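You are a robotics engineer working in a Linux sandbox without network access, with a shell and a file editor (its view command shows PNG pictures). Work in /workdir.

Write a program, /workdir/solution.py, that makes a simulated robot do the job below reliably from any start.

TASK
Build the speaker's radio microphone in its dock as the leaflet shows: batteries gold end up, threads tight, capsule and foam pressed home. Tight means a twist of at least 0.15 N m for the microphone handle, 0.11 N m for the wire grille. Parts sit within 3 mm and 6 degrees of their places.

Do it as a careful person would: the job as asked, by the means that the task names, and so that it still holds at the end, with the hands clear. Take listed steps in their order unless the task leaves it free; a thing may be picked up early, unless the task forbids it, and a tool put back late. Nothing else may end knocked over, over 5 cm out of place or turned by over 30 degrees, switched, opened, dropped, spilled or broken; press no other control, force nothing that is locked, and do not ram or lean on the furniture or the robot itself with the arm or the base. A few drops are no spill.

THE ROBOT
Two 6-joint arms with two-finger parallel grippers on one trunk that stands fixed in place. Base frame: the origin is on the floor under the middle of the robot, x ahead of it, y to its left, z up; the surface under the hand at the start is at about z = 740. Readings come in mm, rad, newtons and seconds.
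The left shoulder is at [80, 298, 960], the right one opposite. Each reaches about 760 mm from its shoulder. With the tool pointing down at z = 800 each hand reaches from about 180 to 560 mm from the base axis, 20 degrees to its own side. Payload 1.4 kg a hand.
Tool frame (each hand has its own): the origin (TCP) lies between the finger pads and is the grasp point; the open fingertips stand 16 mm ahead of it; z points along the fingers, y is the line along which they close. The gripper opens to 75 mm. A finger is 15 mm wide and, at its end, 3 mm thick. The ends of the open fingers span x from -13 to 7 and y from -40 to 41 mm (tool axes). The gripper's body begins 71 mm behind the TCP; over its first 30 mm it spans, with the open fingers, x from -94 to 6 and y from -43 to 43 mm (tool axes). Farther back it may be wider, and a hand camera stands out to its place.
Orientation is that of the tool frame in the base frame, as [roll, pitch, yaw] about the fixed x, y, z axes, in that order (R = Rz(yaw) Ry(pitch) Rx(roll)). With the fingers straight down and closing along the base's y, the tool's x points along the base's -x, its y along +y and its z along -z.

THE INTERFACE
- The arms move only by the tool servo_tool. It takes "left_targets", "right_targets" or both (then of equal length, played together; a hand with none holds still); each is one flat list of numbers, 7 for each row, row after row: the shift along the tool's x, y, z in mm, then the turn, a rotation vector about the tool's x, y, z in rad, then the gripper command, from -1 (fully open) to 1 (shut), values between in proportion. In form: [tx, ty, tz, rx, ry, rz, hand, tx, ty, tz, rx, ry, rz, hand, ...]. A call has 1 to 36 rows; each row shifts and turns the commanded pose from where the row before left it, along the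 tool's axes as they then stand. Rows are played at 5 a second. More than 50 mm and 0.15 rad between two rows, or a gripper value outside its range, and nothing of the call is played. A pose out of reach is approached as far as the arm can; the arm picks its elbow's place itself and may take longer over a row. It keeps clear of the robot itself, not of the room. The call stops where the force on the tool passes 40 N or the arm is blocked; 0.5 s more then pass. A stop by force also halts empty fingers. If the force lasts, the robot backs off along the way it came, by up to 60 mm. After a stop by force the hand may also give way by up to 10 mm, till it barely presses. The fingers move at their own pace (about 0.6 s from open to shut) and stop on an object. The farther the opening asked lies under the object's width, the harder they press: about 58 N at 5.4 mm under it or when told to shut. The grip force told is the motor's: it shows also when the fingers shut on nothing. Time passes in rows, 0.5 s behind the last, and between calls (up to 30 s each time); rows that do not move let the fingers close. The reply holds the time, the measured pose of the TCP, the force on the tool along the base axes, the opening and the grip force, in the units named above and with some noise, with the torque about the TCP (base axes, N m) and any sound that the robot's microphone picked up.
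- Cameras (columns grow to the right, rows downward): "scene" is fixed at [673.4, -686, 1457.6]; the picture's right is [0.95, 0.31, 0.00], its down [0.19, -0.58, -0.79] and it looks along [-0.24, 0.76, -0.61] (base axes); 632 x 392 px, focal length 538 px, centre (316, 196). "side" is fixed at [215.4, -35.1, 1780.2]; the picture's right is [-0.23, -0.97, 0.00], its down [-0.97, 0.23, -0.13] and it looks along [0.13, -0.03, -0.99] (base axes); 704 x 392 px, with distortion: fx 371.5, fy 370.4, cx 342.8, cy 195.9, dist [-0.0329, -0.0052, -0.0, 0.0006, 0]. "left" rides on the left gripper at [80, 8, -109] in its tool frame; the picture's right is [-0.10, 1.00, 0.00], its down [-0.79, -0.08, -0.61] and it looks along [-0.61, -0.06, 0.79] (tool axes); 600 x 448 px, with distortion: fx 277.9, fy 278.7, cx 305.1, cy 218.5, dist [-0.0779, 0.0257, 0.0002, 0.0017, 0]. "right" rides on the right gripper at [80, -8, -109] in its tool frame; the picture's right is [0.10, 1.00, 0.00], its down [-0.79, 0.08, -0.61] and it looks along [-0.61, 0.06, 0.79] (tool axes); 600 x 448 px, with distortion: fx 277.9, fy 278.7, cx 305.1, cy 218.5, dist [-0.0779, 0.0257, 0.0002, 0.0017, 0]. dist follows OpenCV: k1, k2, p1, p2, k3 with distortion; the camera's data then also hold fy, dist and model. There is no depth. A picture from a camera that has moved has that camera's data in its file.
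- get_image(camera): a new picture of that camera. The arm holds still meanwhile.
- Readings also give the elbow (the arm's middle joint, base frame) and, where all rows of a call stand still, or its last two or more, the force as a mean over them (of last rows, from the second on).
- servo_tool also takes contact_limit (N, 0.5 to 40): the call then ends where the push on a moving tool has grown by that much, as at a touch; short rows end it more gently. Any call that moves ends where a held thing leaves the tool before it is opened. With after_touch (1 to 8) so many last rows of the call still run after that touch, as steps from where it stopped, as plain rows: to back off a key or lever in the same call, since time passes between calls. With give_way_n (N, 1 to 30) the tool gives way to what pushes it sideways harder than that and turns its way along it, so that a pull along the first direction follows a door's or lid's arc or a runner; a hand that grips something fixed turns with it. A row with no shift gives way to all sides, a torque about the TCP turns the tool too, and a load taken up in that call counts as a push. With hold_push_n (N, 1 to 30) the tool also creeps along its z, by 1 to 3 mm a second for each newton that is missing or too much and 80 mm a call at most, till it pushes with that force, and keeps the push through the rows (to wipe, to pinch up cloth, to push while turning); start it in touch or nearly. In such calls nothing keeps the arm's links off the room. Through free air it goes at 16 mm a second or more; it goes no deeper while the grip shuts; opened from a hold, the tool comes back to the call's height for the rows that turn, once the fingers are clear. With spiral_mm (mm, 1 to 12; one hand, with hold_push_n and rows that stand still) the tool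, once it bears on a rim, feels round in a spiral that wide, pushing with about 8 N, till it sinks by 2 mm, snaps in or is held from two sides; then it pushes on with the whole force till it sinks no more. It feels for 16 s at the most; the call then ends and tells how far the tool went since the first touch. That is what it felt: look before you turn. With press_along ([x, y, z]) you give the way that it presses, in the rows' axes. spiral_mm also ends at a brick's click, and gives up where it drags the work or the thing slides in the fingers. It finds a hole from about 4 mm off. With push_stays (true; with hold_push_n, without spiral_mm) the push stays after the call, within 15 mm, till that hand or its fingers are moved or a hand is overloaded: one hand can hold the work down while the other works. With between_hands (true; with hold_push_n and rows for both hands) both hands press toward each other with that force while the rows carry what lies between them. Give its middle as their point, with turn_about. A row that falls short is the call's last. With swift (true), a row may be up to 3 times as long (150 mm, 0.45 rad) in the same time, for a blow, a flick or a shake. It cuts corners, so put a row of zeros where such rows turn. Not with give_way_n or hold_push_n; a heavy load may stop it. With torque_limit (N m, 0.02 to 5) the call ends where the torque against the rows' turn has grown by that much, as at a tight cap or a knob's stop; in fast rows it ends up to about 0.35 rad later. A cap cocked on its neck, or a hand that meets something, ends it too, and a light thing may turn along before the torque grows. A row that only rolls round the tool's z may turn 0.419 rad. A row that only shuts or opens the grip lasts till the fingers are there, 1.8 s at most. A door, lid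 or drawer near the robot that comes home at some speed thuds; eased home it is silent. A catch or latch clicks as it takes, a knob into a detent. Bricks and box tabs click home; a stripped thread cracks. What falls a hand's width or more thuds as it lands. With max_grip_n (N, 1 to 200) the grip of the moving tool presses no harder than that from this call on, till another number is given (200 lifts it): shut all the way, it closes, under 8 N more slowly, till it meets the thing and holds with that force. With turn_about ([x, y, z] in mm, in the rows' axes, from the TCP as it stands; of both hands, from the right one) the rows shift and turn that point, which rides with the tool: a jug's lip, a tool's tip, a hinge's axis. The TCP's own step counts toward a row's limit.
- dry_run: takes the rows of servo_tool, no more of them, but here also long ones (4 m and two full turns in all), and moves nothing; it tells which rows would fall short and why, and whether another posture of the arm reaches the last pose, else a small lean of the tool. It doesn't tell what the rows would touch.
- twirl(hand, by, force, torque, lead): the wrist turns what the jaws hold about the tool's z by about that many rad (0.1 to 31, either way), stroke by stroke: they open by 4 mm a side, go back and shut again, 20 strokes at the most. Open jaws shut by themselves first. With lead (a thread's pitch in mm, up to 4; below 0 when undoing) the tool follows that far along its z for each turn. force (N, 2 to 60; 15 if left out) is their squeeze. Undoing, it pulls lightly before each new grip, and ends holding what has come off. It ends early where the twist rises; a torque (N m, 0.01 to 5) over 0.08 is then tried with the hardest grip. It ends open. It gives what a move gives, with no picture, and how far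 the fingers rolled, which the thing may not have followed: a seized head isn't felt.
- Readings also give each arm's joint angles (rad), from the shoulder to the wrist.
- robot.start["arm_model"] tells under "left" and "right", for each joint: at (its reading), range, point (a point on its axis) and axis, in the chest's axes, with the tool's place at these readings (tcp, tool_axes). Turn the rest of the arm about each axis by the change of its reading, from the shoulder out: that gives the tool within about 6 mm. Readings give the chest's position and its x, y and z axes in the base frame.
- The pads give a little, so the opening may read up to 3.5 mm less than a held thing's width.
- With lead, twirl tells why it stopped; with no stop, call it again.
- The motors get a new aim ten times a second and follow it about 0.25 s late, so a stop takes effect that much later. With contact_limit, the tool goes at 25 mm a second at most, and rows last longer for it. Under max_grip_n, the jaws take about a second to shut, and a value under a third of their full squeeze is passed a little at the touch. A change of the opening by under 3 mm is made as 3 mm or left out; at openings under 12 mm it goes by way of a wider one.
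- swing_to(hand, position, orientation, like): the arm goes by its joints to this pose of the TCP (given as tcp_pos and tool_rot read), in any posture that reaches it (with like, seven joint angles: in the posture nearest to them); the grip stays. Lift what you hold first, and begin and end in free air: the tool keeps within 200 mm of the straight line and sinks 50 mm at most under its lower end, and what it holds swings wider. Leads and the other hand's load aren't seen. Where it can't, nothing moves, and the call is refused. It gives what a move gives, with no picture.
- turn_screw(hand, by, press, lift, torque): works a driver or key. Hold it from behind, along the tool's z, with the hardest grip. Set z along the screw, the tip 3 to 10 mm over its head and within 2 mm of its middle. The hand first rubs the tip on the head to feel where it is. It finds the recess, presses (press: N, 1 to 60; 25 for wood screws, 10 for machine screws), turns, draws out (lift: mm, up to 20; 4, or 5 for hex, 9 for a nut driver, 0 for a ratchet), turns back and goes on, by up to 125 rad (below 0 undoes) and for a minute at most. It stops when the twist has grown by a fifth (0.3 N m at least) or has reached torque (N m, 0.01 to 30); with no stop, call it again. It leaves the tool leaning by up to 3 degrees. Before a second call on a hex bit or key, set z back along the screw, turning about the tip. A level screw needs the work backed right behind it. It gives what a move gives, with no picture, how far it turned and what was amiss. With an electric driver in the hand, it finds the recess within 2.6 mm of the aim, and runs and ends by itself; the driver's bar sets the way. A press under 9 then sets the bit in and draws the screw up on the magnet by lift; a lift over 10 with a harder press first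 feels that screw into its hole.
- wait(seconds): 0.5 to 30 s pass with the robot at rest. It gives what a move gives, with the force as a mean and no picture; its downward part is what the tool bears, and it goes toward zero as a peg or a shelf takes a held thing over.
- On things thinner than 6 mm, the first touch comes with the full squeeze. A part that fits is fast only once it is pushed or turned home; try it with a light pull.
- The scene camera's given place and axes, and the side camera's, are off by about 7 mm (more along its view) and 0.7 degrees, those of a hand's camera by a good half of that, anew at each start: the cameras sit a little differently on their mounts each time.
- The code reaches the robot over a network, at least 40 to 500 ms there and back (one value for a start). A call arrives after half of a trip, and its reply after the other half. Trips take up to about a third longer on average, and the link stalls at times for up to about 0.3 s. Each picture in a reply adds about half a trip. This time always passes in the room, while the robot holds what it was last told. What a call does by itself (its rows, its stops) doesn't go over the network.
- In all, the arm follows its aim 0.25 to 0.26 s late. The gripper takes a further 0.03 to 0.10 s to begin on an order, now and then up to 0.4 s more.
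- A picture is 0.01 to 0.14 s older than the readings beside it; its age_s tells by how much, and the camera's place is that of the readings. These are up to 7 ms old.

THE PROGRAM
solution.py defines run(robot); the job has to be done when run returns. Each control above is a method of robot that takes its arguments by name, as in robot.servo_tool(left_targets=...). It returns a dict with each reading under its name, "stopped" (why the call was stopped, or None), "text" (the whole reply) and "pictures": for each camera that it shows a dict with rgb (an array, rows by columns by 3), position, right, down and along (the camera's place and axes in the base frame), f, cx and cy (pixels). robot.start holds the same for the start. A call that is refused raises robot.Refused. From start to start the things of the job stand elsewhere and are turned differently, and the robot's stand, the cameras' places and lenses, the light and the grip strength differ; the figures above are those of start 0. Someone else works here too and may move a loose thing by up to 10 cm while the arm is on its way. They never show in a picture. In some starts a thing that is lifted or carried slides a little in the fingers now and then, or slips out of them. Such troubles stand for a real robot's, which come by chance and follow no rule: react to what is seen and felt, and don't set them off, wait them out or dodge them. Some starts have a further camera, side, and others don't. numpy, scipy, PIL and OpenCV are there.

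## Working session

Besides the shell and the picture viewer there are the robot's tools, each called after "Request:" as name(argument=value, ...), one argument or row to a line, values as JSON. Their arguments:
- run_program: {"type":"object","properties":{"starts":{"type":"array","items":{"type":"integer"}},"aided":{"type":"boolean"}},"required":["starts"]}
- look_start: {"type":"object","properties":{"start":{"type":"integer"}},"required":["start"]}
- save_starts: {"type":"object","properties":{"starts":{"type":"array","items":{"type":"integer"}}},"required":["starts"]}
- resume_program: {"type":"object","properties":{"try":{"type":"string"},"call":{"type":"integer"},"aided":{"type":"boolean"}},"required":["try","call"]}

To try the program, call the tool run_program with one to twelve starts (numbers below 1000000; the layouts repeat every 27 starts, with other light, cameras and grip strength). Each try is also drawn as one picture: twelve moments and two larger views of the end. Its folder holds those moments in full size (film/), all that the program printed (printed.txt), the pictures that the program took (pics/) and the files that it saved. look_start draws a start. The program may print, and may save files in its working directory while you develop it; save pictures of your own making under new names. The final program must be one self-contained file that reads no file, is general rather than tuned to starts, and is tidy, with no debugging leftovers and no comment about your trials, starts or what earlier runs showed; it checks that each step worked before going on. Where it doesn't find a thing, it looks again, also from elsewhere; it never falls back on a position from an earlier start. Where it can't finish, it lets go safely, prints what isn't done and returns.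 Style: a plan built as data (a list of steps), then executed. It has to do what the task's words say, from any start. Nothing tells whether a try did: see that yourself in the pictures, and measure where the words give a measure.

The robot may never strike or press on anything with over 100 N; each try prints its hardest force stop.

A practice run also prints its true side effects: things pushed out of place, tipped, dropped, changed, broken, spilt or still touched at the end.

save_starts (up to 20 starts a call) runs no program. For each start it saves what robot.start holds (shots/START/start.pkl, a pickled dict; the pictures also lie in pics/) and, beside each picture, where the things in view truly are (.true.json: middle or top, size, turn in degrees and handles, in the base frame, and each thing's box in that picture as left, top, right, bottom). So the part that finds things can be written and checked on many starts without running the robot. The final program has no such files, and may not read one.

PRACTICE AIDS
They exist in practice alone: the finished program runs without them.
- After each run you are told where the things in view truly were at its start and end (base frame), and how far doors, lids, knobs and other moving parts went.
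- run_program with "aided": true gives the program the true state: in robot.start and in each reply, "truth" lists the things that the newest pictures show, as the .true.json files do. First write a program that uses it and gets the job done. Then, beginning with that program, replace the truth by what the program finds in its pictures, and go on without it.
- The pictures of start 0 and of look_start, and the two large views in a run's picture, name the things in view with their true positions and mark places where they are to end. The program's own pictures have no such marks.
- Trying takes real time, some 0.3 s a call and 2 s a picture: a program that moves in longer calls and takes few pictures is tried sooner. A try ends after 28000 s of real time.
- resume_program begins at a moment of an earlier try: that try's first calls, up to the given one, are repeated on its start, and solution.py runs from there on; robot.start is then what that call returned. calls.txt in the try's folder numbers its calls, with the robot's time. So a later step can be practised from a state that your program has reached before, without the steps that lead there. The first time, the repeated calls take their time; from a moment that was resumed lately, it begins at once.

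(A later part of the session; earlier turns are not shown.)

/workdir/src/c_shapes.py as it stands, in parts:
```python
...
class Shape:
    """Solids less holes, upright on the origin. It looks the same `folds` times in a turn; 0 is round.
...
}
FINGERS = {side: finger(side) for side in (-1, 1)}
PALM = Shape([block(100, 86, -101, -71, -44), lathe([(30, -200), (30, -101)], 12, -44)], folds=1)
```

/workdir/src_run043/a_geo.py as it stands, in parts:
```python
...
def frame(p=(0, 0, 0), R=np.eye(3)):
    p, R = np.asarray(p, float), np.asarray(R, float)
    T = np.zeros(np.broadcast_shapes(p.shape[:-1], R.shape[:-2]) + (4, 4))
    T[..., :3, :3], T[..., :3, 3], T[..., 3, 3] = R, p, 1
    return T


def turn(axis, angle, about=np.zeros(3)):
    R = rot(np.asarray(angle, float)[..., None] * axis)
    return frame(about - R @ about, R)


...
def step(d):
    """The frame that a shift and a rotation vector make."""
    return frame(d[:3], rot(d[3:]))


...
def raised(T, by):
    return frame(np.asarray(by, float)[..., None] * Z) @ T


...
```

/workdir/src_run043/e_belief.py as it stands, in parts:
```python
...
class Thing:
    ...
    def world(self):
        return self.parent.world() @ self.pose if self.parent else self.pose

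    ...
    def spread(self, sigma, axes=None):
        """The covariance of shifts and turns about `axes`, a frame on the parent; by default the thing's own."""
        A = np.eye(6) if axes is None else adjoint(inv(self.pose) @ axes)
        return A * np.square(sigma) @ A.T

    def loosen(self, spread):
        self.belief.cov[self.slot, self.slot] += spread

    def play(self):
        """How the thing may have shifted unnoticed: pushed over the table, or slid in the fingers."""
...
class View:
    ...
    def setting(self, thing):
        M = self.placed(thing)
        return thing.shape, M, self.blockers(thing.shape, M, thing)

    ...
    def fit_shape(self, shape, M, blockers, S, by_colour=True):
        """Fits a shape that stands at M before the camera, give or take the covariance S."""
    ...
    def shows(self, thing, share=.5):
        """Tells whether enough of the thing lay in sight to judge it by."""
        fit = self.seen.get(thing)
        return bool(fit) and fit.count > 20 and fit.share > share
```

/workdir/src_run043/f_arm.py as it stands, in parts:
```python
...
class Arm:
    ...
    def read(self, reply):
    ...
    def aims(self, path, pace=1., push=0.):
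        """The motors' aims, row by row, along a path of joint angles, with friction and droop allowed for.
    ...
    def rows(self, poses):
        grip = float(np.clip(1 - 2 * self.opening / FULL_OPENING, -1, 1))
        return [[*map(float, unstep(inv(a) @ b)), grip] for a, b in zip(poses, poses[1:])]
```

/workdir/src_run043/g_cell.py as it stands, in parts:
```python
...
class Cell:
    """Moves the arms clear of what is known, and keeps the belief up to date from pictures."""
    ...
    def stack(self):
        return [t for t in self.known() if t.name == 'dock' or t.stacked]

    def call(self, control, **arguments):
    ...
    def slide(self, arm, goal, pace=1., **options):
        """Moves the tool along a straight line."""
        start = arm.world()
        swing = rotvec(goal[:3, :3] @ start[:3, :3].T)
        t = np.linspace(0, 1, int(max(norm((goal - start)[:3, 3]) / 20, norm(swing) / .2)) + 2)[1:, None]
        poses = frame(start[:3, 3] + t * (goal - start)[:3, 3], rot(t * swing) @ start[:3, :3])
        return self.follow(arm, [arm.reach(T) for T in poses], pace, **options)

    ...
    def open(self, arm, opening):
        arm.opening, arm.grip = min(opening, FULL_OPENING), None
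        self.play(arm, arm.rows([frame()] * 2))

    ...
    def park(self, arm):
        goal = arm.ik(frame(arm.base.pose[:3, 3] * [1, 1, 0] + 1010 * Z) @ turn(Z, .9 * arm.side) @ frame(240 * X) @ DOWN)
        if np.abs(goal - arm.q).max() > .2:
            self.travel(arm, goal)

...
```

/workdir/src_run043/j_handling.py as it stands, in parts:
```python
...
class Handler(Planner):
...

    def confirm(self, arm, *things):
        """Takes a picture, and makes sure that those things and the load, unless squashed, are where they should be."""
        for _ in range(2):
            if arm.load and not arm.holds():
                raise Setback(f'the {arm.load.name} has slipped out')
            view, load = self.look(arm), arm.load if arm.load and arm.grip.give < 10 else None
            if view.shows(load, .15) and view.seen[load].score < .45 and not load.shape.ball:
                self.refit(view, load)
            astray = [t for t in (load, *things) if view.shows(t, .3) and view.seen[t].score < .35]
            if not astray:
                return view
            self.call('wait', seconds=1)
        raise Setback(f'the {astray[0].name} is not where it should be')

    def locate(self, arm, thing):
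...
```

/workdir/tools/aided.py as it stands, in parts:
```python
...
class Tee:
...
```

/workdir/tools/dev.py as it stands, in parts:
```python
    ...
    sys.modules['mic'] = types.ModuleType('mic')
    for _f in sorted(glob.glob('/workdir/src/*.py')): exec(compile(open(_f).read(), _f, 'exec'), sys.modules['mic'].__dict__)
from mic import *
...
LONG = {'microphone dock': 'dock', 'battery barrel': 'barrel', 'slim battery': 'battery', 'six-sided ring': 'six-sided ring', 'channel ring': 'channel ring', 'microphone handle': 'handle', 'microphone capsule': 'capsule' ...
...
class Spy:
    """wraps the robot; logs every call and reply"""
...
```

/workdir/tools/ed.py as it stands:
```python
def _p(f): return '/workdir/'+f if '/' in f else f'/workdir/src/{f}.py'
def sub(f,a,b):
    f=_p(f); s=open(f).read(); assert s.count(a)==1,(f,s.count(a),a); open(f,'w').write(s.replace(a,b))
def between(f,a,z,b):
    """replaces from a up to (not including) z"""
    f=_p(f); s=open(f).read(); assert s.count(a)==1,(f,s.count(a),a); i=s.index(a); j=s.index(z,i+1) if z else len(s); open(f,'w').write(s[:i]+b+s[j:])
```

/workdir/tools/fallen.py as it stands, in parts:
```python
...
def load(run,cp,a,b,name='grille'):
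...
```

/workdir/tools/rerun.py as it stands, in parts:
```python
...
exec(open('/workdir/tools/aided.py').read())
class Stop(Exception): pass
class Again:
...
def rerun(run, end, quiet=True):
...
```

View /workdir/view/a.png

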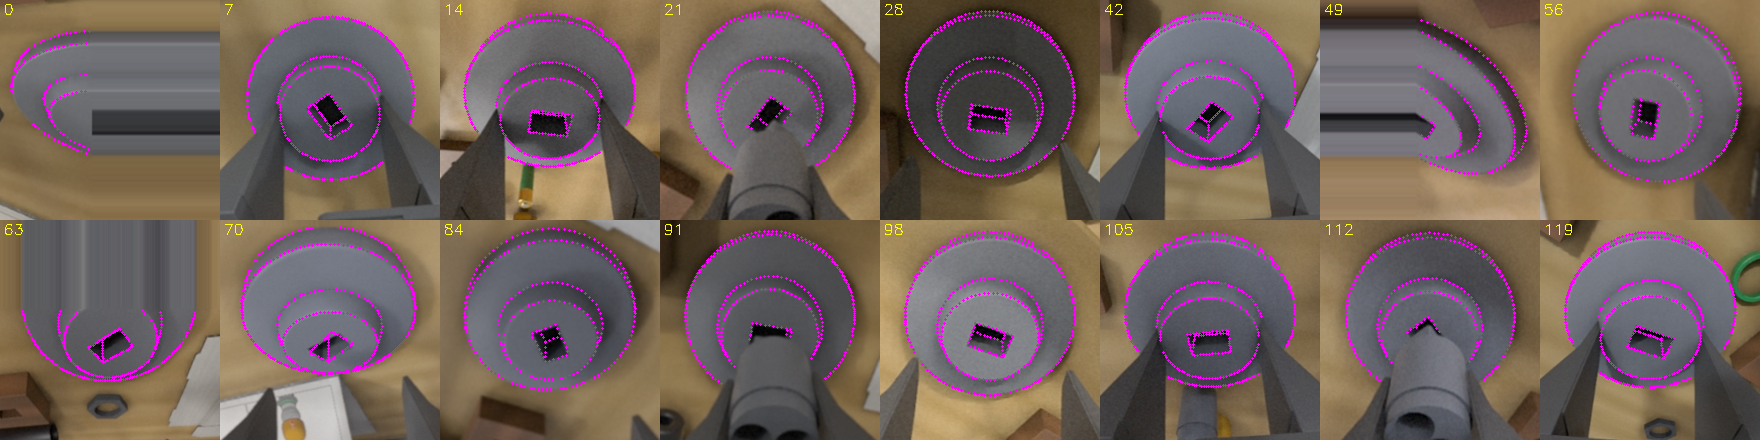

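```bash
cd /workdir && cat > /tmp/e5.py <<'EOF'
exec(open('tools/ed.py').read())
sub('c_shapes', '''FINGERS = {side''', '''SOCKET = Shape([], SHAPES['dock'].holes, folds=2, unseen=SHAPES['dock'].solids)
FINGERS = {side''')
sub('j_handling', '''    def confirm(self, arm, *things):''', '''    def find_socket(self, view):
        """The dock's turn shows by its socket alone, so that is sought all round."""
        (_, M, blockers), doubt = view.setting(self.dock), np.diag([.5, .5, .3, 0, 0, .08]) ** 2
        fits = [(view.fit_shape(SOCKET, M @ turn(Z, a), blockers, doubt, False), a) for a in np.radians(range(-84, 90, 12))]
        score, angle = max([(0, 0)] + [(fit.score, a + fit.step[5]) for fit, a in fits if fit and fit.count > 20])
        if score > .5 and abs(angle) > .04:
            self.dock.pose = self.dock.pose @ turn(Z, angle)
            self.dock.loosen(self.dock.spread([0, 0, 0, 0, 0, .03]))

    def confirm(self, arm, *things):''')
sub('j_handling', '''            if not astray:
                return view
''', '''            if not astray:
                if self.stack() == [self.dock] and view.shows(self.dock, .3):
                    self.find_socket(view)
                return view
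''')
EOF
python3 /tmp/e5.py; cat tools/trace.py | head -30; cat > /tmp/t1.py <<'EOF'
exec(open('/workdir/tools/dev.py').read())
run, a, b = sys.argv[1], int(sys.argv[2]), int(sys.argv[3])
log = pickle.load(open(f'/workdir/runs/{run}/log.pkl', 'rb'))
for i in range(a, b + 1):
    n, k, r = log[i]
    if n == 'get_image': print(i, 'img', ' '.join('%s %s t%d' % (t['name'][-8:], t['centre'], t['tilt']) for t in r['truth'] if LONG.get(t['name']) in sys.argv[4:])); continue
    h = k.get('hand') or next((x[:-8] for x in k if x.endswith('_targets')), 'left'); R = np.reshape(k.get(h + '_targets', np.zeros(7)), (-1, 7))
    print(i, n[:5], h[0], len(R), 'sum', R[:, :3].sum(0), 'pos', np.array(r[h + '_tcp_pos']), 'F', np.array(r[h + '_force']), 'w', r[h + '_gripper_width'], 'q', np.round(np.array(r[h + '_joint angles'])[JOINTS], 2).tolist(), r['stopped'] or '')
EOF
cp /tmp/t1.py tools/calls.py; python3 tools/calls.py 043_start27 61 70 barrel;  python3 tools/calls.py 043_start25 27 45 dock
```

```text
# prints goal and reached place of the held part for each move of the insertions between two calls
exec(open('/workdir/tools/rerun.py').read())
run,a,b=sys.argv[1],int(sys.argv[2]),int(sys.argv[3])
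ins,fol=Builder.insert,Cell.follow
def insert(s,arm,mate,seat,held):
    s.G,s.H=seat,held
    try: ins(s,arm,mate,seat,held)
    finally: s.G=None
def follow(s,arm,path,*p,**k):
    r=fol(s,arm,path,*p,**k)
    if getattr(s,'G',None) and s.n()>=a:
        G=s.G(); W=arm.world()@s.H(); Wg=arm.fk(path[-1])@s.H()
        tilt=np.degrees(rotvec(W[:3,:3]@G[:3,:3].T))
        print(s.n(),'%2d'%len(path),'goal',(Wg-G)[:3,3],'at',(W-G)[:3,3],'rot',tilt,'F',arm.force,file=sys.stderr)
    return r
Builder.insert=insert; Cell.follow=follow
c=rerun(run,b)
61 img y barrel [540.0, 29.0, 778.0] t0
62 servo l 29 sum [-305.6   35.7   16.8] pos [537.2  12.8 854.6] F [-1.3  2.1 -1.2] w 55.9 q [0.7, 1.1, 0.74, 1.17, 1.85, -1.89] 
63 img y barrel [540.0, 29.0, 778.0] t0
64 servo l 6 sum [ 3.9 -1.1  0.5] pos [540.1  15.9 853.8] F [-0.5 -0.5  0.4] w 55.9 q [0.69, 1.13, 0.68, 1.22, 1.85, -1.89] 
65 servo l 6 sum [-15.   -2.6  43.1] pos [540.7  15.3 814.6] F [ 0.3 -0.1 -0.1] w 55.9 q [0.69, 1.16, 0.77, 1.09, 1.85, -1.89] 
66 servo l 4 sum [-4.  -1.   9.5] pos [537.7  17.1 800.7] F [0.7 0.2 0.5] w 55.9 q [0.69, 1.17, 0.82, 1.05, 1.85, -1.89] 
67 servo l 3 sum [  5.8   5.  -14. ] pos [538.   17.6 800. ] F [ 1.8 -1.5  0.2] w 55.9 q [0.69, 1.16, 0.84, 1.03, 1.85, -1.89] 
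68 servo l 3 sum [-2.5 -0.4  6.2] pos [538.2  17.3 802.2] F [-0.8  0.4 -0.4] w 55.9 q [0.69, 1.16, 0.83, 1.04, 1.85, -1.89] 
69 servo l 3 sum [ 1.5  3.1 -2.9] pos [543.5  12.1 812. ] F [ 0.1 -0.5 -0.7] w 55.9 q [0.69, 1.16, 0.8, 1.05, 1.86, -1.89] 
70 servo l 13 sum [ 21.3   5.  -61.2] pos [542.8  13.7 866. ] F [-0.2  0.3 -0.9] w 55.9 q [0.69, 1.12, 0.65, 1.23, 1.86, -1.89] 
27 servo r 10 sum [-112.5 -330.3  -39.3] pos [ 207.7 -489.7 1009.9] F [-0.7 -0.7  0.4] w 74.9 q [-0.88, 0.04, 1.66, 1.43, 1.61, -0.02] 
28 servo l 36 sum [-144.9 -691.7  309. ] pos [625.9  66.1 817.5] F [ 1.  -0.8  0.7] w 74.9 q [0.39, 1.26, 0.54, 0.79, 1.58, 0.03] 
29 servo l 3 sum [0. 0. 0.] pos [625.8  66.1 817.4] F [ 1.8 -0.9  0. ] w 74.9 q [0.39, 1.26, 0.54, 0.79, 1.58, 0.03] 
30 img one dock [637.0, 71.0, 755.0] t0
31 servo l 13 sum [-8.9  5.1 -1.4] pos [633.6  66.1 824. ] F [ 0.1 -0.2 -0.7] w 74.9 q [0.38, 1.26, 0.52, 0.78, 1.56, 0.01] 
32 servo l 14 sum [20.5  1.4 27.5] pos [630.4  68.8 788.8] F [-0.4 -0.4  0.6] w 74.9 q [0.38, 1.29, 0.6, 0.7, 1.57, 0.01] 
33 servo l 12 sum [-2.2 -0.8  5.6] pos [636.9  66.5 790.5] F [ 0.4 -0.3  0.6] w 74.9 q [0.39, 1.31, 0.55, 0.7, 1.57, 0.01] 
34 servo l 11 sum [ 6.1 -0.4  3.1] pos [634.6  67.3 783.1] F [-1.9  0.4  1.3] w 74.9 q [0.38, 1.33, 0.54, 0.71, 1.57, 0.01] 
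35 img one dock [637.0, 71.0, 755.0] t0
36 servo l 1 sum [0. 0. 0.] pos [635.9  67.7 782. ] F [-2.8  1.1  0.7] w 61.6 q [0.38, 1.33, 0.53, 0.71, 1.58, 0.01] 
37 servo l 13 sum [-58.7  -0.1 -55.6] pos [621.3  73.7 786.8] F [ 2.7 -0.9 -9.3] w 61.6 q [0.38, 1.26, 0.64, 0.72, 1.57, 0.0] 
38 servo l 9 sum [-29.8  -1.4 -23. ] pos [653.3  59.8 887.4] F [-1.7  0.8  0.3] w 0.0 q [0.38, 1.15, 0.56, 0.7, 1.56, 0.01] stopped in row 3 (left hand): the held thing left the tool; the commanded pose is now the measured one
39 servo l 1 sum [0. 0. 0.] pos [652.8  59.  887.3] F [ 0.   0.2 -0.4] w 14.1 q [0.38, 1.15, 0.56, 0.7, 1.56, 0.01] 
40 swing l 1 sum [0. 0. 0.] pos [652.6  58.6 887.2] F [-1.5  0.  -0.2] w 14.1 q [0.38, 1.15, 0.56, 0.7, 1.56, 0.01] 
41 servo l 7 sum [ 66.8  36.1 -45.6] pos [609.8 138.3 871.2] F [ 1.9 -0.7 -0.1] w 74.5 q [0.19, 0.91, 1.04, 0.65, 1.07, -0.72] 
42 img one dock [621.0, 76.0, 755.0] t0
43 servo l 9 sum [ -6.5 -90.2   1.8] pos [562.7  60.4 870.9] F [-0.1  1.2  0.7] w 74.5 q [0.51, 0.74, 1.36, 0.37, 1.88, 0.41] 
44 img one dock [621.0, 76.0, 755.0] t0
45 servo l 16 sum [-35.8 -35.4  10.3] pos [605.6  61.2 900.4] F [-2.1  1.4 -0.2] w 74.5 q [0.38, 1.0, 0.73, 1.04, 1.7, 1.93] 
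```

```bash
cd /workdir && cat > tools/aims.py <<'EOF'
# aims against readings, call by call: aims.py RUN first last  (uses src_runNNN if there is one)
import sys, os, glob, types
run, a, b = sys.argv[1], int(sys.argv[2]), int(sys.argv[3])
if os.path.isdir(f'/workdir/src_run{run[:3]}'): os.environ['SRC'] = f'src_run{run[:3]}'
exec(open('/workdir/tools/rerun.py').read())
np.set_printoptions(precision=0)
fol = Cell.follow
def follow(s, arm, path, *p, **k):
    try: return fol(s, arm, path, *p, **k)
    finally:
        if s.n() >= a: print(s.n(), 'q', np.round(arm.q, 2).tolist(), 'miss', 1e3 * (path[-1] - arm.q), 'aim-read', 1e3 * (arm.aim - arm.reading), 'droop', 1e3 * arm.droop, 'mm', (arm.world() - arm.fk(path[-1]))[:3, 3], 'F', arm.force, file=sys.stderr)
Cell.follow = follow
c = rerun(run, b)
EOF
sed -i "s#glob.glob('/workdir/src/\*.py')#glob.glob('/workdir/%s/*.py' % os.environ.get('SRC', 'src'))#" tools/dev.py; python3 tools/aims.py 043_start25 28 62;  python3 tools/aims.py 043_start27 62 70
```

```text
Traceback (most recent call last):
  File "/workdir/tools/aims.py", line 13, in <module>
    c = rerun(run, b)
  File "<string>", line 17, in rerun
FileNotFoundError: [Errno 2] No such file or directory: '/workdir/runs/<function run at 0x7f4ae86eb2e0>/log.pkl'
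Traceback (most recent call last):
  File "/workdir/tools/aims.py", line 13, in <module>
    c = rerun(run, b)
  File "<string>", line 17, in rerun
FileNotFoundError: [Errno 2] No such file or directory: '/workdir/runs/<function run at 0x7f53fbeeb2e0>/log.pkl'
```

```bash
cd /workdir && sed -i 's/^run, a, b/RUN, a, b/; s/{run\[:3\]}/{RUN[:3]}/g; s/rerun(run, b)/rerun(RUN, b)/' tools/aims.py; python3 tools/aims.py 043_start25 28 39; python3 tools/aims.py 043_start25 48 62;  python3 tools/aims.py 043_start27 62 70
```

```text
29 q [0.39, 1.27, 0.55, 0.83, 1.57, 0.03] miss [ -2. -19.  31. -23.   7.  -6.] aim-read [  0.  -4.  24. -20.   8.  -2.] droop [ -1. -15.  24. -16.  -0.  -3.] mm [-2. -2. -3.] F [ 2. -1.  0.]
31 q [0.38, 1.29, 0.53, 0.81, 1.56, 0.01] miss [-0.  1. -0.  2.  5.  4.] aim-read [ -5.  -2.  20. -15.   1.  -3.] droop [ -2. -15.  24. -15.   2.  -1.] mm [ 0. -1.  1.] F [ 0. -0. -1.]
32 q [0.38, 1.32, 0.6, 0.73, 1.57, 0.01] miss [  1.  20. -50.  23.   2.   3.] aim-read [ -3.  18. -22.   6.   7.  -3.] droop [ -1.   3. -21.   6.   3.   0.] mm [-3.  2. -3.] F [-0. -0.  1.]
33 q [0.38, 1.34, 0.56, 0.73, 1.57, 0.01] miss [ 1.  7.  9. -0. -2. -2.] aim-read [ -3.  23. -16.   4.   4.   3.] droop [ -1.   6. -17.   6.   2.  -1.] mm [ 4. -0.  7.] F [ 0. -0.  1.]
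34 q [0.38, 1.36, 0.54, 0.75, 1.57, 0.01] miss [  2. -17.  35. -20.  -1.  -5.] aim-read [ -2.   2.  22. -16.   5.  -1.] droop [ -0.  -9.  15. -12.   2.  -2.] mm [1. 0. 0.] F [-2.  0.  1.]
37 q [0.38, 1.3, 0.65, 0.74, 1.57, 0.0] miss [ -2. -35. -49.  16.  -8.   5.] aim-read [ -6. -82. -44. -31. -10.  -2.] droop [ -1. -41. -29.   2.  -2.  -1.] mm [-13.   6. -35.] F [ 3. -1. -9.]
38 q [0.38, 1.18, 0.57, 0.73, 1.56, 0.01] miss [ 0. 81. 33. 27.  2.  0.] aim-read [0. 0. 0. 0. 0. 0.] droop [ -1. -41. -29.   2.  -2.  -1.] mm [20. -9. 63.] F [-2.  1.  0.]
39 q [0.38, 1.18, 0.57, 0.73, 1.56, 0.01] miss [-195. -243.  479.  -45. -495. -737.] aim-read [0. 0. 0. 0. 0. 0.] droop [0. 0. 0. 0. 0. 0.] mm [ 45. -79.  12.] F [ 0.  0. -0.]
39 q [0.38, 1.18, 0.57, 0.73, 1.56, 0.01] miss [-195. -243.  479.  -45. -495. -737.] aim-read [0. 0. 0. 0. 0. 0.] droop [0. 0. 0. 0. 0. 0.] mm [ 45. -79.  12.] F [ 0.  0. -0.]
39 q [0.38, 1.18, 0.57, 0.73, 1.56, 0.01] miss [-195. -243.  479.  -45. -495. -737.] aim-read [0. 0. 0. 0. 0. 0.] droop [0. 0. 0. 0. 0. 0.] mm [ 45. -79.  12.] F [ 0.  0. -0.]
39 q [0.38, 1.18, 0.57, 0.73, 1.56, 0.01] miss [-193. -244.  483.  -48. -494. -735.] aim-read [0. 0. 0. 0. 0. 0.] droop [0. 0. 0. 0. 0. 0.] mm [ 45. -78.  12.] F [ 0.  0. -0.]
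39 q [0.38, 1.18, 0.57, 0.73, 1.56, 0.01] miss [-193. -244.  483.  -48. -494. -735.] aim-read [0. 0. 0. 0. 0. 0.] droop [0. 0. 0. 0. 0. 0.] mm [ 45. -78.  12.] F [ 0.  0. -0.]
39 q [0.38, 1.18, 0.57, 0.73, 1.56, 0.01] miss [-193. -244.  483.  -48. -494. -735.] aim-read [0. 0. 0. 0. 0. 0.] droop [0. 0. 0. 0. 0. 0.] mm [ 45. -78.  12.] F [ 0.  0. -0.]
39 q [0.38, 1.18, 0.57, 0.73, 1.56, 0.01] miss [-193. -244.  483.  -48. -494. -735.] aim-read [0. 0. 0. 0. 0. 0.] droop [0. 0. 0. 0. 0. 0.] mm [ 45. -78.  12.] F [ 0.  0. -0.]
39 q [0.38, 1.18, 0.57, 0.73, 1.56, 0.01] miss [-193. -244.  483.  -48. -494. -735.] aim-read [0. 0. 0. 0. 0. 0.] droop [0. 0. 0. 0. 0. 0.] mm [ 45. -78.  12.] F [ 0.  0. -0.]
39 q [0.38, 1.18, 0.57, 0.73, 1.56, 0.01] miss [-193. -244.  483.  -48. -494. -735.] aim-read [0. 0. 0. 0. 0. 0.] droop [0. 0. 0. 0. 0. 0.] mm [ 45. -78.  12.] F [ 0.  0. -0.]
39 q [0.38, 1.18, 0.57, 0.73, 1.56, 0.01] miss [-193. -244.  483.  -48. -494. -735.] aim-read [0. 0. 0. 0. 0. 0.] droop [0. 0. 0. 0. 0. 0.] mm [ 45. -78.  12.] F [ 0.  0. -0.]
39 q [0.38, 1.18, 0.57, 0.73, 1.56, 0.01] miss [-193. -244.  483.  -48. -494. -735.] aim-read [0. 0. 0. 0. 0. 0.] droop [0. 0. 0. 0. 0. 0.] mm [ 45. -78.  12.] F [ 0.  0. -0.]
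39 q [0.38, 1.18, 0.57, 0.73, 1.56, 0.01] miss [-193. -244.  483.  -48. -494. -735.] aim-read [0. 0. 0. 0. 0. 0.] droop [0. 0. 0. 0. 0. 0.] mm [ 45. -78.  12.] F [ 0.  0. -0.]
39 q [0.38, 1.18, 0.57, 0.73, 1.56, 0.01] miss [-193. -244.  483.  -48. -494. -735.] aim-read [0. 0. 0. 0. 0. 0.] droop [0. 0. 0. 0. 0. 0.] mm [ 45. -78.  12.] F [ 0.  0. -0.]
39 q [0.38, 1.18, 0.57, 0.73, 1.56, 0.01] miss [-193. -244.  483.  -48. -494. -735.] aim-read [0. 0. 0. 0. 0. 0.] droop [0. 0. 0. 0. 0. 0.] mm [ 45. -78.  12.] F [ 0.  0. -0.]
39 q [0.38, 1.18, 0.57, 0.73, 1.56, 0.01] miss [-193. -244.  483.  -48. -494. -735.] aim-read [0. 0. 0. 0. 0. 0.] droop [0. 0. 0. 0. 0. 0.] mm [ 45. -78.  12.] F [ 0.  0. -0.]
39 q [0.38, 1.18, 0.57, 0.73, 1.56, 0.01] miss [-193. -244.  483.  -48. -494. -735.] aim-read [0. 0. 0. 0. 0. 0.] droop [0. 0. 0. 0. 0. 0.] mm [ 45. -78.  12.] F [ 0.  0. -0.]
39 q [0.38, 1.18, 0.57, 0.73, 1.56, 0.01] miss [-193. -244.  483.  -48. -494. -735.] aim-read [0. 0. 0. 0. 0. 0.] droop [0. 0. 0. 0. 0. 0.] mm [ 45. -78.  12.] F [ 0.  0. -0.]
39 q [0.38, 1.18, 0.57, 0.73, 1.56, 0.01] miss [-193. -244.  483.  -48. -494. -735.] aim-read [0. 0. 0. 0. 0. 0.] droop [0. 0. 0. 0. 0. 0.] mm [ 45. -78.  12.] F [ 0.  0. -0.]
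39 q [0.38, 1.18, 0.57, 0.73, 1.56, 0.01] miss [-193. -244.  483.  -48. -494. -735.] aim-read [0. 0. 0. 0. 0. 0.] droop [0. 0. 0. 0. 0. 0.] mm [ 45. -78.  12.] F [ 0.  0. -0.]
39 q [0.38, 1.18, 0.57, 0.73, 1.56, 0.01] miss [-193. -244.  483.  -48. -494. -735.] aim-read [0. 0. 0. 0. 0. 0.] droop [0. 0. 0. 0. 0. 0.] mm [ 45. -78.  12.] F [ 0.  0. -0.]
39 q [0.38, 1.18, 0.57, 0.73, 1.56, 0.01] miss [-193. -244.  483.  -48. -494. -735.] aim-read [0. 0. 0. 0. 0. 0.] droop [0. 0. 0. 0. 0. 0.] mm [ 45. -78.  12.] F [ 0.  0. -0.]
39 q [0.38, 1.18, 0.57, 0.73, 1.56, 0.01] miss [-193. -244.  483.  -48. -494. -735.] aim-read [0. 0. 0. 0. 0. 0.] droop [0. 0. 0. 0. 0. 0.] mm [ 45. -78.  12.] F [ 0.  0. -0.]
39 q [0.38, 1.18, 0.57, 0.73, 1.56, 0.01] miss [-193. -244.  483.  -48. -494. -735.] aim-read [0. 0. 0. 0. 0. 0.] droop [0. 0. 0. 0. 0. 0.] mm [ 45. -78.  12.] F [ 0.  0. -0.]
49 q [0.36, 1.23, 0.79, 0.66, 1.41, -0.28] miss [ -0.   1. -17.   2.   1.   0.] aim-read [ -4.  24. -30.  14.  -6.  -5.] droop [  0.  10. -32.  14.  -3.  -1.] mm [-4.  1. -5.] F [-2.  0.  0.]
50 q [0.36, 1.24, 0.78, 0.64, 1.41, -0.28] miss [ 1.  0.  8. -1.  3.  1.] aim-read [ -2.  24. -28.  12.  -4.  -4.] droop [  1.  11. -29.  13.  -2.  -0.] mm [ 2. -1.  3.] F [-3.  0.  0.]
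51 q [0.36, 1.24, 0.79, 0.64, 1.41, -0.28] miss [-0. -4.  4.  1. -2.  1.] aim-read [ -3.  20. -21.  13.   0.  -3.] droop [  1.   9. -28.  14.  -2.   0.] mm [ 1.  0. -1.] F [ 1. -0.  1.]
54 q [0.36, 1.24, 0.69, 0.81, 1.41, -0.28] miss [  2. -39.  21. -47.  -3.   5.] aim-read [ -0. -66. -24. -59.  -6.   1.] droop [  1. -26.  -9. -28.  -3.   2.] mm [-10.   6. -19.] F [-2.  0. -8.]
55 q [0.36, 1.23, 0.71, 0.78, 1.41, -0.28] miss [  1. -30.  -4. -14.  -1.   2.] aim-read [ -0. -92. -23. -73. -12.   8.] droop [  2. -52. -11. -41.  -4.   3.] mm [ -8.   4. -19.] F [ -1.  -0. -10.]
56 q [0.36, 1.22, 0.68, 0.78, 1.41, -0.28] miss [  1. -21.  33. -20.   0.  -0.] aim-read [   0. -109.    5.  -92.  -12.    7.] droop [  3. -60.  19. -59.  -4.   3.] mm [ 1.  1. -3.] F [ 0.  0. -9.]
58 q [0.12, 0.05, 2.55, 0.06, 1.62, 0.11] miss [ -2.  54. -38.  -2.   7.  -6.] aim-read [ -2. -34. -28. -93.   6.   6.] droop [  2. -11. -16. -60.  -1.   0.] mm [-8. -1.  5.] F [ 1.  0. -9.]
60 q [0.12, 0.24, 2.57, -0.12, 1.63, 0.11] miss [  0. -11.  -9.  10.   4.  -6.] aim-read [ -2. -21. -31. -80.   9.   0.] droop [  2. -16. -19. -56.   1.  -2.] mm [-4. -0. -4.] F [-1. -0. -8.]
61 q [0.12, 0.23, 2.56, -0.12, 1.63, 0.11] miss [ 0.  1. -2.  2.  2. -1.] aim-read [ -1. -39. -35. -84.   8.  -8.] droop [  2. -15. -20. -55.   2.  -3.] mm [-0. -0.  0.] F [-0. -0. -9.]
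62 q [0.12, 0.26, 2.56, -0.17, 1.63, 0.11] miss [-1.  4.  3.  7. -0. -1.] aim-read [ -2. -10. -22. -77.   7.  -8.] droop [  2. -15. -20. -55.   2.  -3.] mm [ 4. -1.  2.] F [-4. -1. -4.]
62 q [0.12, 0.26, 2.56, -0.17, 1.63, 0.11] miss [0. 0. 0. 0. 0. 0.] aim-read [ -2. -10. -22. -77.   7.  -8.] droop [  2. -15. -20. -55.   2.  -3.] mm [0. 0. 0.] F [-4. -1. -4.]
62 q [0.12, 0.26, 2.56, -0.17, 1.63, 0.11] miss [  0. -83. -23. 105.   0.   0.] aim-read [ -2. -10. -22. -77.   7.  -8.] droop [  2. -15. -20. -55.   2.  -3.] mm [  0.   0. -20.] F [-4. -1. -4.]
62 q [0.12, 0.26, 2.56, -0.17, 1.63, 0.11] miss [  0. -83. -23. 105.   0.   0.] aim-read [ -2. -10. -22. -77.   7.  -8.] droop [  2. -15. -20. -55.   2.  -3.] mm [  0.   0. -20.] F [-4. -1. -4.]
62 q [0.12, 0.26, 2.56, -0.17, 1.63, 0.11] miss [  0. -83. -23. 105.   0.   0.] aim-read [ -2. -10. -22. -77.   7.  -8.] droop [  2. -15. -20. -55.   2.  -3.] mm [  0.   0. -20.] F [-4. -1. -4.]
62 q [0.12, 0.26, 2.56, -0.17, 1.63, 0.11] miss [  0. -83. -23. 105.   0.   0.] aim-read [ -2. -10. -22. -77.   7.  -8.] droop [  2. -15. -20. -55.   2.  -3.] mm [  0.   0. -20.] F [-4. -1. -4.]
62 q [0.12, 0.26, 2.56, -0.17, 1.63, 0.11] miss [  0. -83. -23. 105.   0.   0.] aim-read [ -2. -10. -22. -77.   7.  -8.] droop [  2. -15. -20. -55.   2.  -3.] mm [  0.   0. -20.] F [-4. -1. -4.]
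62 q [0.12, 0.26, 2.56, -0.17, 1.63, 0.11] miss [  0. -83. -23. 105.   0.   0.] aim-read [ -2. -10. -22. -77.   7.  -8.] droop [  2. -15. -20. -55.   2.  -3.] mm [  0.   0. -20.] F [-4. -1. -4.]
62 q [0.12, 0.26, 2.56, -0.17, 1.63, 0.11] miss [  0. -83. -23. 105.   0.   0.] aim-read [ -2. -10. -22. -77.   7.  -8.] droop [  2. -15. -20. -55.   2.  -3.] mm [  0.   0. -20.] F [-4. -1. -4.]
62 q [0.12, 0.26, 2.56, -0.17, 1.63, 0.11] miss [  0. -83. -23. 105.   0.   0.] aim-read [ -2. -10. -22. -77.   7.  -8.] droop [  2. -15. -20. -55.   2.  -3.] mm [  0.   0. -20.] F [-4. -1. -4.]
62 q [0.12, 0.26, 2.56, -0.17, 1.63, 0.11] miss [  0. -83. -23. 105.   0.   0.] aim-read [ -2. -10. -22. -77.   7.  -8.] droop [  2. -15. -20. -55.   2.  -3.] mm [  0.   0. -20.] F [-4. -1. -4.]
62 q [0.12, 0.26, 2.56, -0.17, 1.63, 0.11] miss [  0. -83. -23. 105.   0.   0.] aim-read [ -2. -10. -22. -77.   7.  -8.] droop [  2. -15. -20. -55.   2.  -3.] mm [  0.   0. -20.] F [-4. -1. -4.]
62 q [0.12, 0.26, 2.56, -0.17, 1.63, 0.11] miss [  0. -83. -23. 105.   0.   0.] aim-read [ -2. -10. -22. -77.   7.  -8.] droop [  2. -15. -20. -55.   2.  -3.] mm [  0.   0. -20.] F [-4. -1. -4.]
62 q [0.12, 0.26, 2.56, -0.17, 1.63, 0.11] miss [  0. -83. -23. 105.   0.   0.] aim-read [ -2. -10. -22. -77.   7.  -8.] droop [  2. -15. -20. -55.   2.  -3.] mm [  0.   0. -20.] F [-4. -1. -4.]
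62 q [0.12, 0.26, 2.56, -0.17, 1.63, 0.11] miss [  0. -83. -23. 105.   0.   0.] aim-read [ -2. -10. -22. -77.   7.  -8.] droop [  2. -15. -20. -55.   2.  -3.] mm [  0.   0. -20.] F [-4. -1. -4.]
62 q [0.12, 0.26, 2.56, -0.17, 1.63, 0.11] miss [  0. -83. -23. 105.   0.   0.] aim-read [ -2. -10. -22. -77.   7.  -8.] droop [  2. -15. -20. -55.   2.  -3.] mm [  0.   0. -20.] F [-4. -1. -4.]
62 q [0.12, 0.26, 2.56, -0.17, 1.63, 0.11] miss [  0. -83. -23. 105.   0.   0.] aim-read [ -2. -10. -22. -77.   7.  -8.] droop [  2. -15. -20. -55.   2.  -3.] mm [  0.   0. -20.] F [-4. -1. -4.]
62 q [0.12, 0.26, 2.56, -0.17, 1.63, 0.11] miss [  0. -83. -23. 105.   0.   0.] aim-read [ -2. -10. -22. -77.   7.  -8.] droop [  2. -15. -20. -55.   2.  -3.] mm [  0.   0. -20.] F [-4. -1. -4.]
62 q [0.12, 0.26, 2.56, -0.17, 1.63, 0.11] miss [  0. -83. -23. 105.   0.   0.] aim-read [ -2. -10. -22. -77.   7.  -8.] droop [  2. -15. -20. -55.   2.  -3.] mm [  0.   0. -20.] F [-4. -1. -4.]
62 q [0.12, 0.26, 2.56, -0.17, 1.63, 0.11] miss [  0. -83. -23. 105.   0.   0.] aim-read [ -2. -10. -22. -77.   7.  -8.] droop [  2. -15. -20. -55.   2.  -3.] mm [  0.   0. -20.] F [-4. -1. -4.]
62 q [0.12, 0.26, 2.56, -0.17, 1.63, 0.11] miss [  0. -83. -23. 105.   0.   0.] aim-read [ -2. -10. -22. -77.   7.  -8.] droop [  2. -15. -20. -55.   2.  -3.] mm [  0.   0. -20.] F [-4. -1. -4.]
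62 q [0.12, 0.26, 2.56, -0.17, 1.63, 0.11] miss [  0. -83. -23. 105.   0.   0.] aim-read [ -2. -10. -22. -77.   7.  -8.] droop [  2. -15. -20. -55.   2.  -3.] mm [  0.   0. -20.] F [-4. -1. -4.]
62 q [0.12, 0.26, 2.56, -0.17, 1.63, 0.11] miss [  0. -83. -23. 105.   0.   0.] aim-read [ -2. -10. -22. -77.   7.  -8.] droop [  2. -15. -20. -55.   2.  -3.] mm [  0.   0. -20.] F [-4. -1. -4.]
62 q [0.12, 0.26, 2.56, -0.17, 1.63, 0.11] miss [  0. -83. -23. 105.   0.   0.] aim-read [ -2. -10. -22. -77.   7.  -8.] droop [  2. -15. -20. -55.   2.  -3.] mm [  0.   0. -20.] F [-4. -1. -4.]
62 q [0.12, 0.26, 2.56, -0.17, 1.63, 0.11] miss [  0. -83. -23. 105.   0.   0.] aim-read [ -2. -10. -22. -77.   7.  -8.] droop [  2. -15. -20. -55.   2.  -3.] mm [  0.   0. -20.] F [-4. -1. -4.]
62 q [0.12, 0.26, 2.56, -0.17, 1.63, 0.11] miss [  0. -83. -23. 105.   0.   0.] aim-read [ -2. -10. -22. -77.   7.  -8.] droop [  2. -15. -20. -55.   2.  -3.] mm [  0.   0. -20.] F [-4. -1. -4.]
62 q [0.69, 1.12, 0.74, 1.21, 1.81, -1.86] miss [ -5.  12. -27.  25.   2.  -1.] aim-read [ -2.  29. -42.  28.   6.  -2.] droop [  2.  15. -36.  21.   1.   3.] mm [-1. -3. -1.] F [-1.  2. -1.]
64 q [0.68, 1.16, 0.67, 1.26, 1.81, -1.86] miss [ -1. -10.  14.  -8.   0.   3.] aim-read [ -2.  18. -27.  16.   5.   1.] droop [  2.  11. -24.  18.   1.   4.] mm [ 0. -1. -2.] F [-0. -0.  0.]
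65 q [0.68, 1.19, 0.77, 1.13, 1.81, -1.85] miss [  0. -13.  30. -22.  -1.   0.] aim-read [-1. 12. 10. -5.  4. -0.] droop [ 2. -0.  4. -2.  1.  4.] mm [ 1. -0.  1.] F [ 0. -0. -0.]
66 q [0.68, 1.19, 0.82, 1.09, 1.81, -1.85] miss [ 0. -7.  1. -8.  1. -0.] aim-read [ -1.   6.   8. -11.   5.  -0.] droop [ 2. -3.  4. -5.  1.  4.] mm [-2.  2. -3.] F [1. 0. 0.]
67 q [0.68, 1.18, 0.84, 1.07, 1.81, -1.86] miss [  1.   5. -26.  16.  -1.   2.] aim-read [  0. -11. -18.  10.   3.   2.] droop [  3.  -1. -19.  10.   1.   5.] mm [-2.  2. -4.] F [ 2. -2.  0.]
68 q [0.68, 1.18, 0.83, 1.08, 1.81, -1.86] miss [  1.   5. -18.   7.  -1.   2.] aim-read [  0.  17. -41.  20.   3.   2.] droop [  3.   1. -35.  13.   0.   6.] mm [-1.  2. -2.] F [-1.  0. -0.]
69 q [0.68, 1.18, 0.79, 1.09, 1.82, -1.85] miss [-1.  1. 26. -7. -3.  0.] aim-read [ -1.  15. -13.   8.  -0.   1.] droop [  3.   1. -12.  10.  -1.   6.] mm [ 4. -3.  8.] F [ 0. -0. -1.]
70 q [0.68, 1.14, 0.66, 1.26, 1.81, -1.86] miss [  1.  15. -13.   0.   1.   1.] aim-read [  0.   3. -28.  13.   3.   3.] droop [  3.   1. -12.  10.  -1.   6.] mm [-1.  1.  4.] F [-0.  0. -1.]
70 q [0.68, 1.14, 0.66, 1.26, 1.81, -1.86] miss [-446. -275.  385. -209. -922.  592.] aim-read [  0.   3. -28.  13.   3.   3.] droop [  3.   1. -12.  10.  -1.   6.] mm [  4. -92. -28.] F [-0.  0. -1.]
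70 q [0.68, 1.14, 0.66, 1.26, 1.81, -1.86] miss [  -0.   16. -110.   95.   -0.   -0.] aim-read [  0.   3. -28.  13.   3.   3.] droop [  3.   1. -12.  10.  -1.   6.] mm [ -0.  -0. -20.] F [-0.  0. -1.]
70 q [0.68, 1.14, 0.66, 1.26, 1.81, -1.86] miss [  -0.   16. -110.   95.   -0.   -0.] aim-read [  0.   3. -28.  13.   3.   3.] droop [  3.   1. -12.  10.  -1.   6.] mm [ -0.  -0. -20.] F [-0.  0. -1.]
70 q [0.68, 1.14, 0.66, 1.26, 1.81, -1.86] miss [  -0.   16. -110.   95.   -0.   -0.] aim-read [  0.   3. -28.  13.   3.   3.] droop [  3.   1. -12.  10.  -1.   6.] mm [ -0.  -0. -20.] F [-0.  0. -1.]
70 q [0.68, 1.14, 0.66, 1.26, 1.81, -1.86] miss [  0.   5.  30. -13.  -3.   2.] aim-read [  0.   3. -28.  13.   3.   3.] droop [  3.   1. -12.  10.  -1.   6.] mm [ 4. -2. 11.] F [-0.  0. -1.]
70 q [0.68, 1.14, 0.66, 1.26, 1.81, -1.86] miss [  -0.   16. -110.   95.   -0.   -0.] aim-read [  0.   3. -28.  13.   3.   3.] droop [  3.   1. -12.  10.  -1.   6.] mm [ -0.  -0. -20.] F [-0.  0. -1.]
70 q [0.68, 1.14, 0.66, 1.26, 1.81, -1.86] miss [  -0.   16. -110.   95.   -0.   -0.] aim-read [  0.   3. -28.  13.   3.   3.] droop [  3.   1. -12.  10.  -1.   6.] mm [ -0.  -0. -20.] F [-0.  0. -1.]
70 q [0.68, 1.14, 0.66, 1.26, 1.81, -1.86] miss [  -0.   16. -110.   95.   -0.   -0.] aim-read [  0.   3. -28.  13.   3.   3.] droop [  3.   1. -12.  10.  -1.   6.] mm [ -0.  -0. -20.] F [-0.  0. -1.]
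70 q [0.68, 1.14, 0.66, 1.26, 1.81, -1.86] miss [  -0.   16. -110.   95.   -0.   -0.] aim-read [  0.   3. -28.  13.   3.   3.] droop [  3.   1. -12.  10.  -1.   6.] mm [ -0.  -0. -20.] F [-0.  0. -1.]
70 q [0.68, 1.14, 0.66, 1.26, 1.81, -1.86] miss [  0.   5.  30. -13.  -3.   2.] aim-read [  0.   3. -28.  13.   3.   3.] droop [  3.   1. -12.  10.  -1.   6.] mm [ 4. -2. 11.] F [-0.  0. -1.]
70 q [0.68, 1.14, 0.66, 1.26, 1.81, -1.86] miss [  -0.   16. -110.   95.   -0.   -0.] aim-read [  0.   3. -28.  13.   3.   3.] droop [  3.   1. -12.  10.  -1.   6.] mm [ -0.  -0. -20.] F [-0.  0. -1.]
70 q [0.68, 1.14, 0.66, 1.26, 1.81, -1.86] miss [  -0.   16. -110.   95.   -0.   -0.] aim-read [  0.   3. -28.  13.   3.   3.] droop [  3.   1. -12.  10.  -1.   6.] mm [ -0.  -0. -20.] F [-0.  0. -1.]
70 q [0.68, 1.14, 0.66, 1.26, 1.81, -1.86] miss [  -0.   16. -110.   95.   -0.   -0.] aim-read [  0.   3. -28.  13.   3.   3.] droop [  3.   1. -12.  10.  -1.   6.] mm [ -0.  -0. -20.] F [-0.  0. -1.]
70 q [0.68, 1.14, 0.66, 1.26, 1.81, -1.86] miss [  -0.   16. -110.   95.   -0.   -0.] aim-read [  0.   3. -28.  13.   3.   3.] droop [  3.   1. -12.  10.  -1.   6.] mm [ -0.  -0. -20.] F [-0.  0. -1.]
70 q [0.68, 1.14, 0.66, 1.26, 1.81, -1.86] miss [  0.   5.  30. -13.  -3.   2.] aim-read [  0.   3. -28.  13.   3.   3.] droop [  3.   1. -12.  10.  -1.   6.] mm [ 4. -2. 11.] F [-0.  0. -1.]
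70 q [0.68, 1.14, 0.66, 1.26, 1.81, -1.86] miss [  -0.   16. -110.   95.   -0.   -0.] aim-read [  0.   3. -28.  13.   3.   3.] droop [  3.   1. -12.  10.  -1.   6.] mm [ -0.  -0. -20.] F [-0.  0. -1.]
70 q [0.68, 1.14, 0.66, 1.26, 1.81, -1.86] miss [  -0.   16. -110.   95.   -0.   -0.] aim-read [  0.   3. -28.  13.   3.   3.] droop [  3.   1. -12.  10.  -1.   6.] mm [ -0.  -0. -20.] F [-0.  0. -1.]
70 q [0.68, 1.14, 0.66, 1.26, 1.81, -1.86] miss [  -0.   16. -110.   95.   -0.   -0.] aim-read [  0.   3. -28.  13.   3.   3.] droop [  3.   1. -12.  10.  -1.   6.] mm [ -0.  -0. -20.] F [-0.  0. -1.]
70 q [0.68, 1.14, 0.66, 1.26, 1.81, -1.86] miss [  -0.   16. -110.   95.   -0.   -0.] aim-read [  0.   3. -28.  13.   3.   3.] droop [  3.   1. -12.  10.  -1.   6.] mm [ -0.  -0. -20.] F [-0.  0. -1.]
70 q [0.68, 1.14, 0.66, 1.26, 1.81, -1.86] miss [  0.   5.  30. -13.  -3.   2.] aim-read [  0.   3. -28.  13.   3.   3.] droop [  3.   1. -12.  10.  -1.   6.] mm [ 4. -2. 11.] F [-0.  0. -1.]
70 q [0.68, 1.14, 0.66, 1.26, 1.81, -1.86] miss [  -0.   16. -110.   95.   -0.   -0.] aim-read [  0.   3. -28.  13.   3.   3.] droop [  3.   1. -12.  10.  -1.   6.] mm [ -0.  -0. -20.] F [-0.  0. -1.]
70 q [0.68, 1.14, 0.66, 1.26, 1.81, -1.86] miss [  -0.   16. -110.   95.   -0.   -0.] aim-read [  0.   3. -28.  13.   3.   3.] droop [  3.   1. -12.  10.  -1.   6.] mm [ -0.  -0. -20.] F [-0.  0. -1.]
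70 q [0.68, 1.14, 0.66, 1.26, 1.81, -1.86] miss [  -0.   16. -110.   95.   -0.   -0.] aim-read [  0.   3. -28.  13.   3.   3.] droop [  3.   1. -12.  10.  -1.   6.] mm [ -0.  -0. -20.] F [-0.  0. -1.]
70 q [0.68, 1.14, 0.66, 1.26, 1.81, -1.86] miss [  -0.   16. -110.   95.   -0.   -0.] aim-read [  0.   3. -28.  13.   3.   3.] droop [  3.   1. -12.  10.  -1.   6.] mm [ -0.  -0. -20.] F [-0.  0. -1.]
70 q [0.68, 1.14, 0.66, 1.26, 1.81, -1.86] miss [  0.   5.  30. -13.  -3.   2.] aim-read [  0.   3. -28.  13.   3.   3.] droop [  3.   1. -12.  10.  -1.   6.] mm [ 4. -2. 11.] F [-0.  0. -1.]
70 q [0.68, 1.14, 0.66, 1.26, 1.81, -1.86] miss [  -0.   16. -110.   95.   -0.   -0.] aim-read [  0.   3. -28.  13.   3.   3.] droop [  3.   1. -12.  10.  -1.   6.] mm [ -0.  -0. -20.] F [-0.  0. -1.]
70 q [0.68, 1.14, 0.66, 1.26, 1.81, -1.86] miss [  -0.   16. -110.   95.   -0.   -0.] aim-read [  0.   3. -28.  13.   3.   3.] droop [  3.   1. -12.  10.  -1.   6.] mm [ -0.  -0. -20.] F [-0.  0. -1.]
70 q [0.68, 1.14, 0.66, 1.26, 1.81, -1.86] miss [  -0.   16. -110.   95.   -0.   -0.] aim-read [  0.   3. -28.  13.   3.   3.] droop [  3.   1. -12.  10.  -1.   6.] mm [ -0.  -0. -20.] F [-0.  0. -1.]
70 q [0.68, 1.14, 0.66, 1.26, 1.81, -1.86] miss [  -0.   16. -110.   95.   -0.   -0.] aim-read [  0.   3. -28.  13.   3.   3.] droop [  3.   1. -12.  10.  -1.   6.] mm [ -0.  -0. -20.] F [-0.  0. -1.]
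70 q [0.68, 1.14, 0.66, 1.26, 1.81, -1.86] miss [  0.   5.  30. -13.  -3.   2.] aim-read [  0.   3. -28.  13.   3.   3.] droop [  3.   1. -12.  10.  -1.   6.] mm [ 4. -2. 11.] F [-0.  0. -1.]
```

```bash
cd /workdir && sed -i 's/^class Stop(Exception): pass/class Stop(BaseException): pass/' tools/rerun.py && cat > tools/weights.py <<'EOF'
exec(open('/workdir/tools/dev.py').read())
for d in sys.argv[1:]:
    log = pickle.load(open(f'{d}/log.pkl', 'rb')); out = []
    for name, lo, hi in (('dock', 59, 63.5), ('handle', 36.5, 38.5)):
        F = []
        for i, (n, k, r) in enumerate(log[:-1]):
            if n == 'servo_tool' and log[i + 1][0] == 'get_image':
                h = log[i + 1][1]['camera']
                if lo < r[h + '_gripper_width'] < hi and r[h + '_grip_force'] > 20: F.append((round(-r[h + '_force'][2], 1)))
        out.append('%s %s' % (name, F[:6]))
    print(d[5:], *out)
EOF
python3 tools/weights.py runs/043_* runs/037_* runs/035_*
```

```text
043_start25 dock [9.2, 9.3] handle [1.4, 0.2, 1.4, 0.4]
043_start27 dock [8.7, 8.6] handle [1.8, 0.3, 2.1, 1.2]
043_start31 dock [10.0, 8.2] handle [2.3, 0.6, 2.1, 0.6]
043_start32 dock [8.8, 9.1] handle [1.0, 1.6, 1.2, 1.4, 2.3, 1.5]
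043_start35 dock [9.7, 8.5] handle [2.8, 0.3, 2.4, 1.5, 2.7, 1.9]
043_start36 dock [9.9, 8.3] handle [1.8, 0.2, 1.0, 1.2, 0.8]
037_start10 dock [] handle [1.1, 1.1, 2.0, 0.7]
037_start11 dock [8.8, 8.9] handle [2.2, 1.3, 0.5, 0.5]
037_start13 dock [9.8, 8.2] handle [2.0, 1.2, 1.3, 0.2, 1.2, 2.7]
037_start14 dock [8.3, 8.5] handle [1.7, 0.7, 0.5, 0.5]
037_start15 dock [9.6, 6.2] handle []
037_start17 dock [9.7, 9.3] handle [2.1, 2.4, 1.9, 0.2, 1.7, 1.5]
035_start1 dock [8.6, 7.7] handle [1.7, 0.8, 1.3, 1.1]
035_start2 dock [9.5, 7.7] handle []
035_start3 dock [10.3, 8.7] handle [2.5, 1.0, -0.0, 1.1, 1.6, 4.1]
035_start7 dock [9.8, 8.1] handle []
```

```bash
cd /workdir && cat > tools/creep.py <<'EOF'
exec(open('/workdir/tools/aided.py').read())
def run(robot):
    np.set_printoptions(precision=0); sys.stdout = Tee()
    c = Cell(Spy(robot)); arm = c.arms[0]; c.high = np.array([700., 450]); c.park(c.arms[1])
    for q in ([0.2, 1.0, 0.62, 1.0, 1.57, 0], [0.2, .95, 0.8, 1.0, 1.57, 0], [0.2, .8, 1.05, 1.0, 1.57, 0], [0.2, .55, 1.4, 1.0, 1.57, 0]):
        q = np.array(q); c.follow(arm, [q]); c.call('wait', seconds=2); c.follow(arm, [q]); c.call('wait', seconds=2); T = arm.fk(q)
        for dz in (-40, 0, -8):
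            c.slide(arm, raised(T, dz), .45, free=False); t0 = c.reply['time']; r = [(0, arm.reading[2], arm.told[2, 3])]
            for k in range(4): c.play(arm, arm.rows([frame()] * 2)); r.append((c.reply['time'] - t0, arm.reading[2], arm.told[2, 3]))
            r = np.array(r); print('q2 %.2f dz %d' % (r[-1, 1], dz), 't', np.round(r[1:, 0], 1).tolist(), 'left', 1e3 * (r[-1, 1] - r[:, 1]), 'z', np.round(r[-1, 2] - r[:, 2], 1).tolist())
EOF
echo "exec(open('/workdir/tools/creep.py').read())" > solution.py
```

```text
(no output)
```

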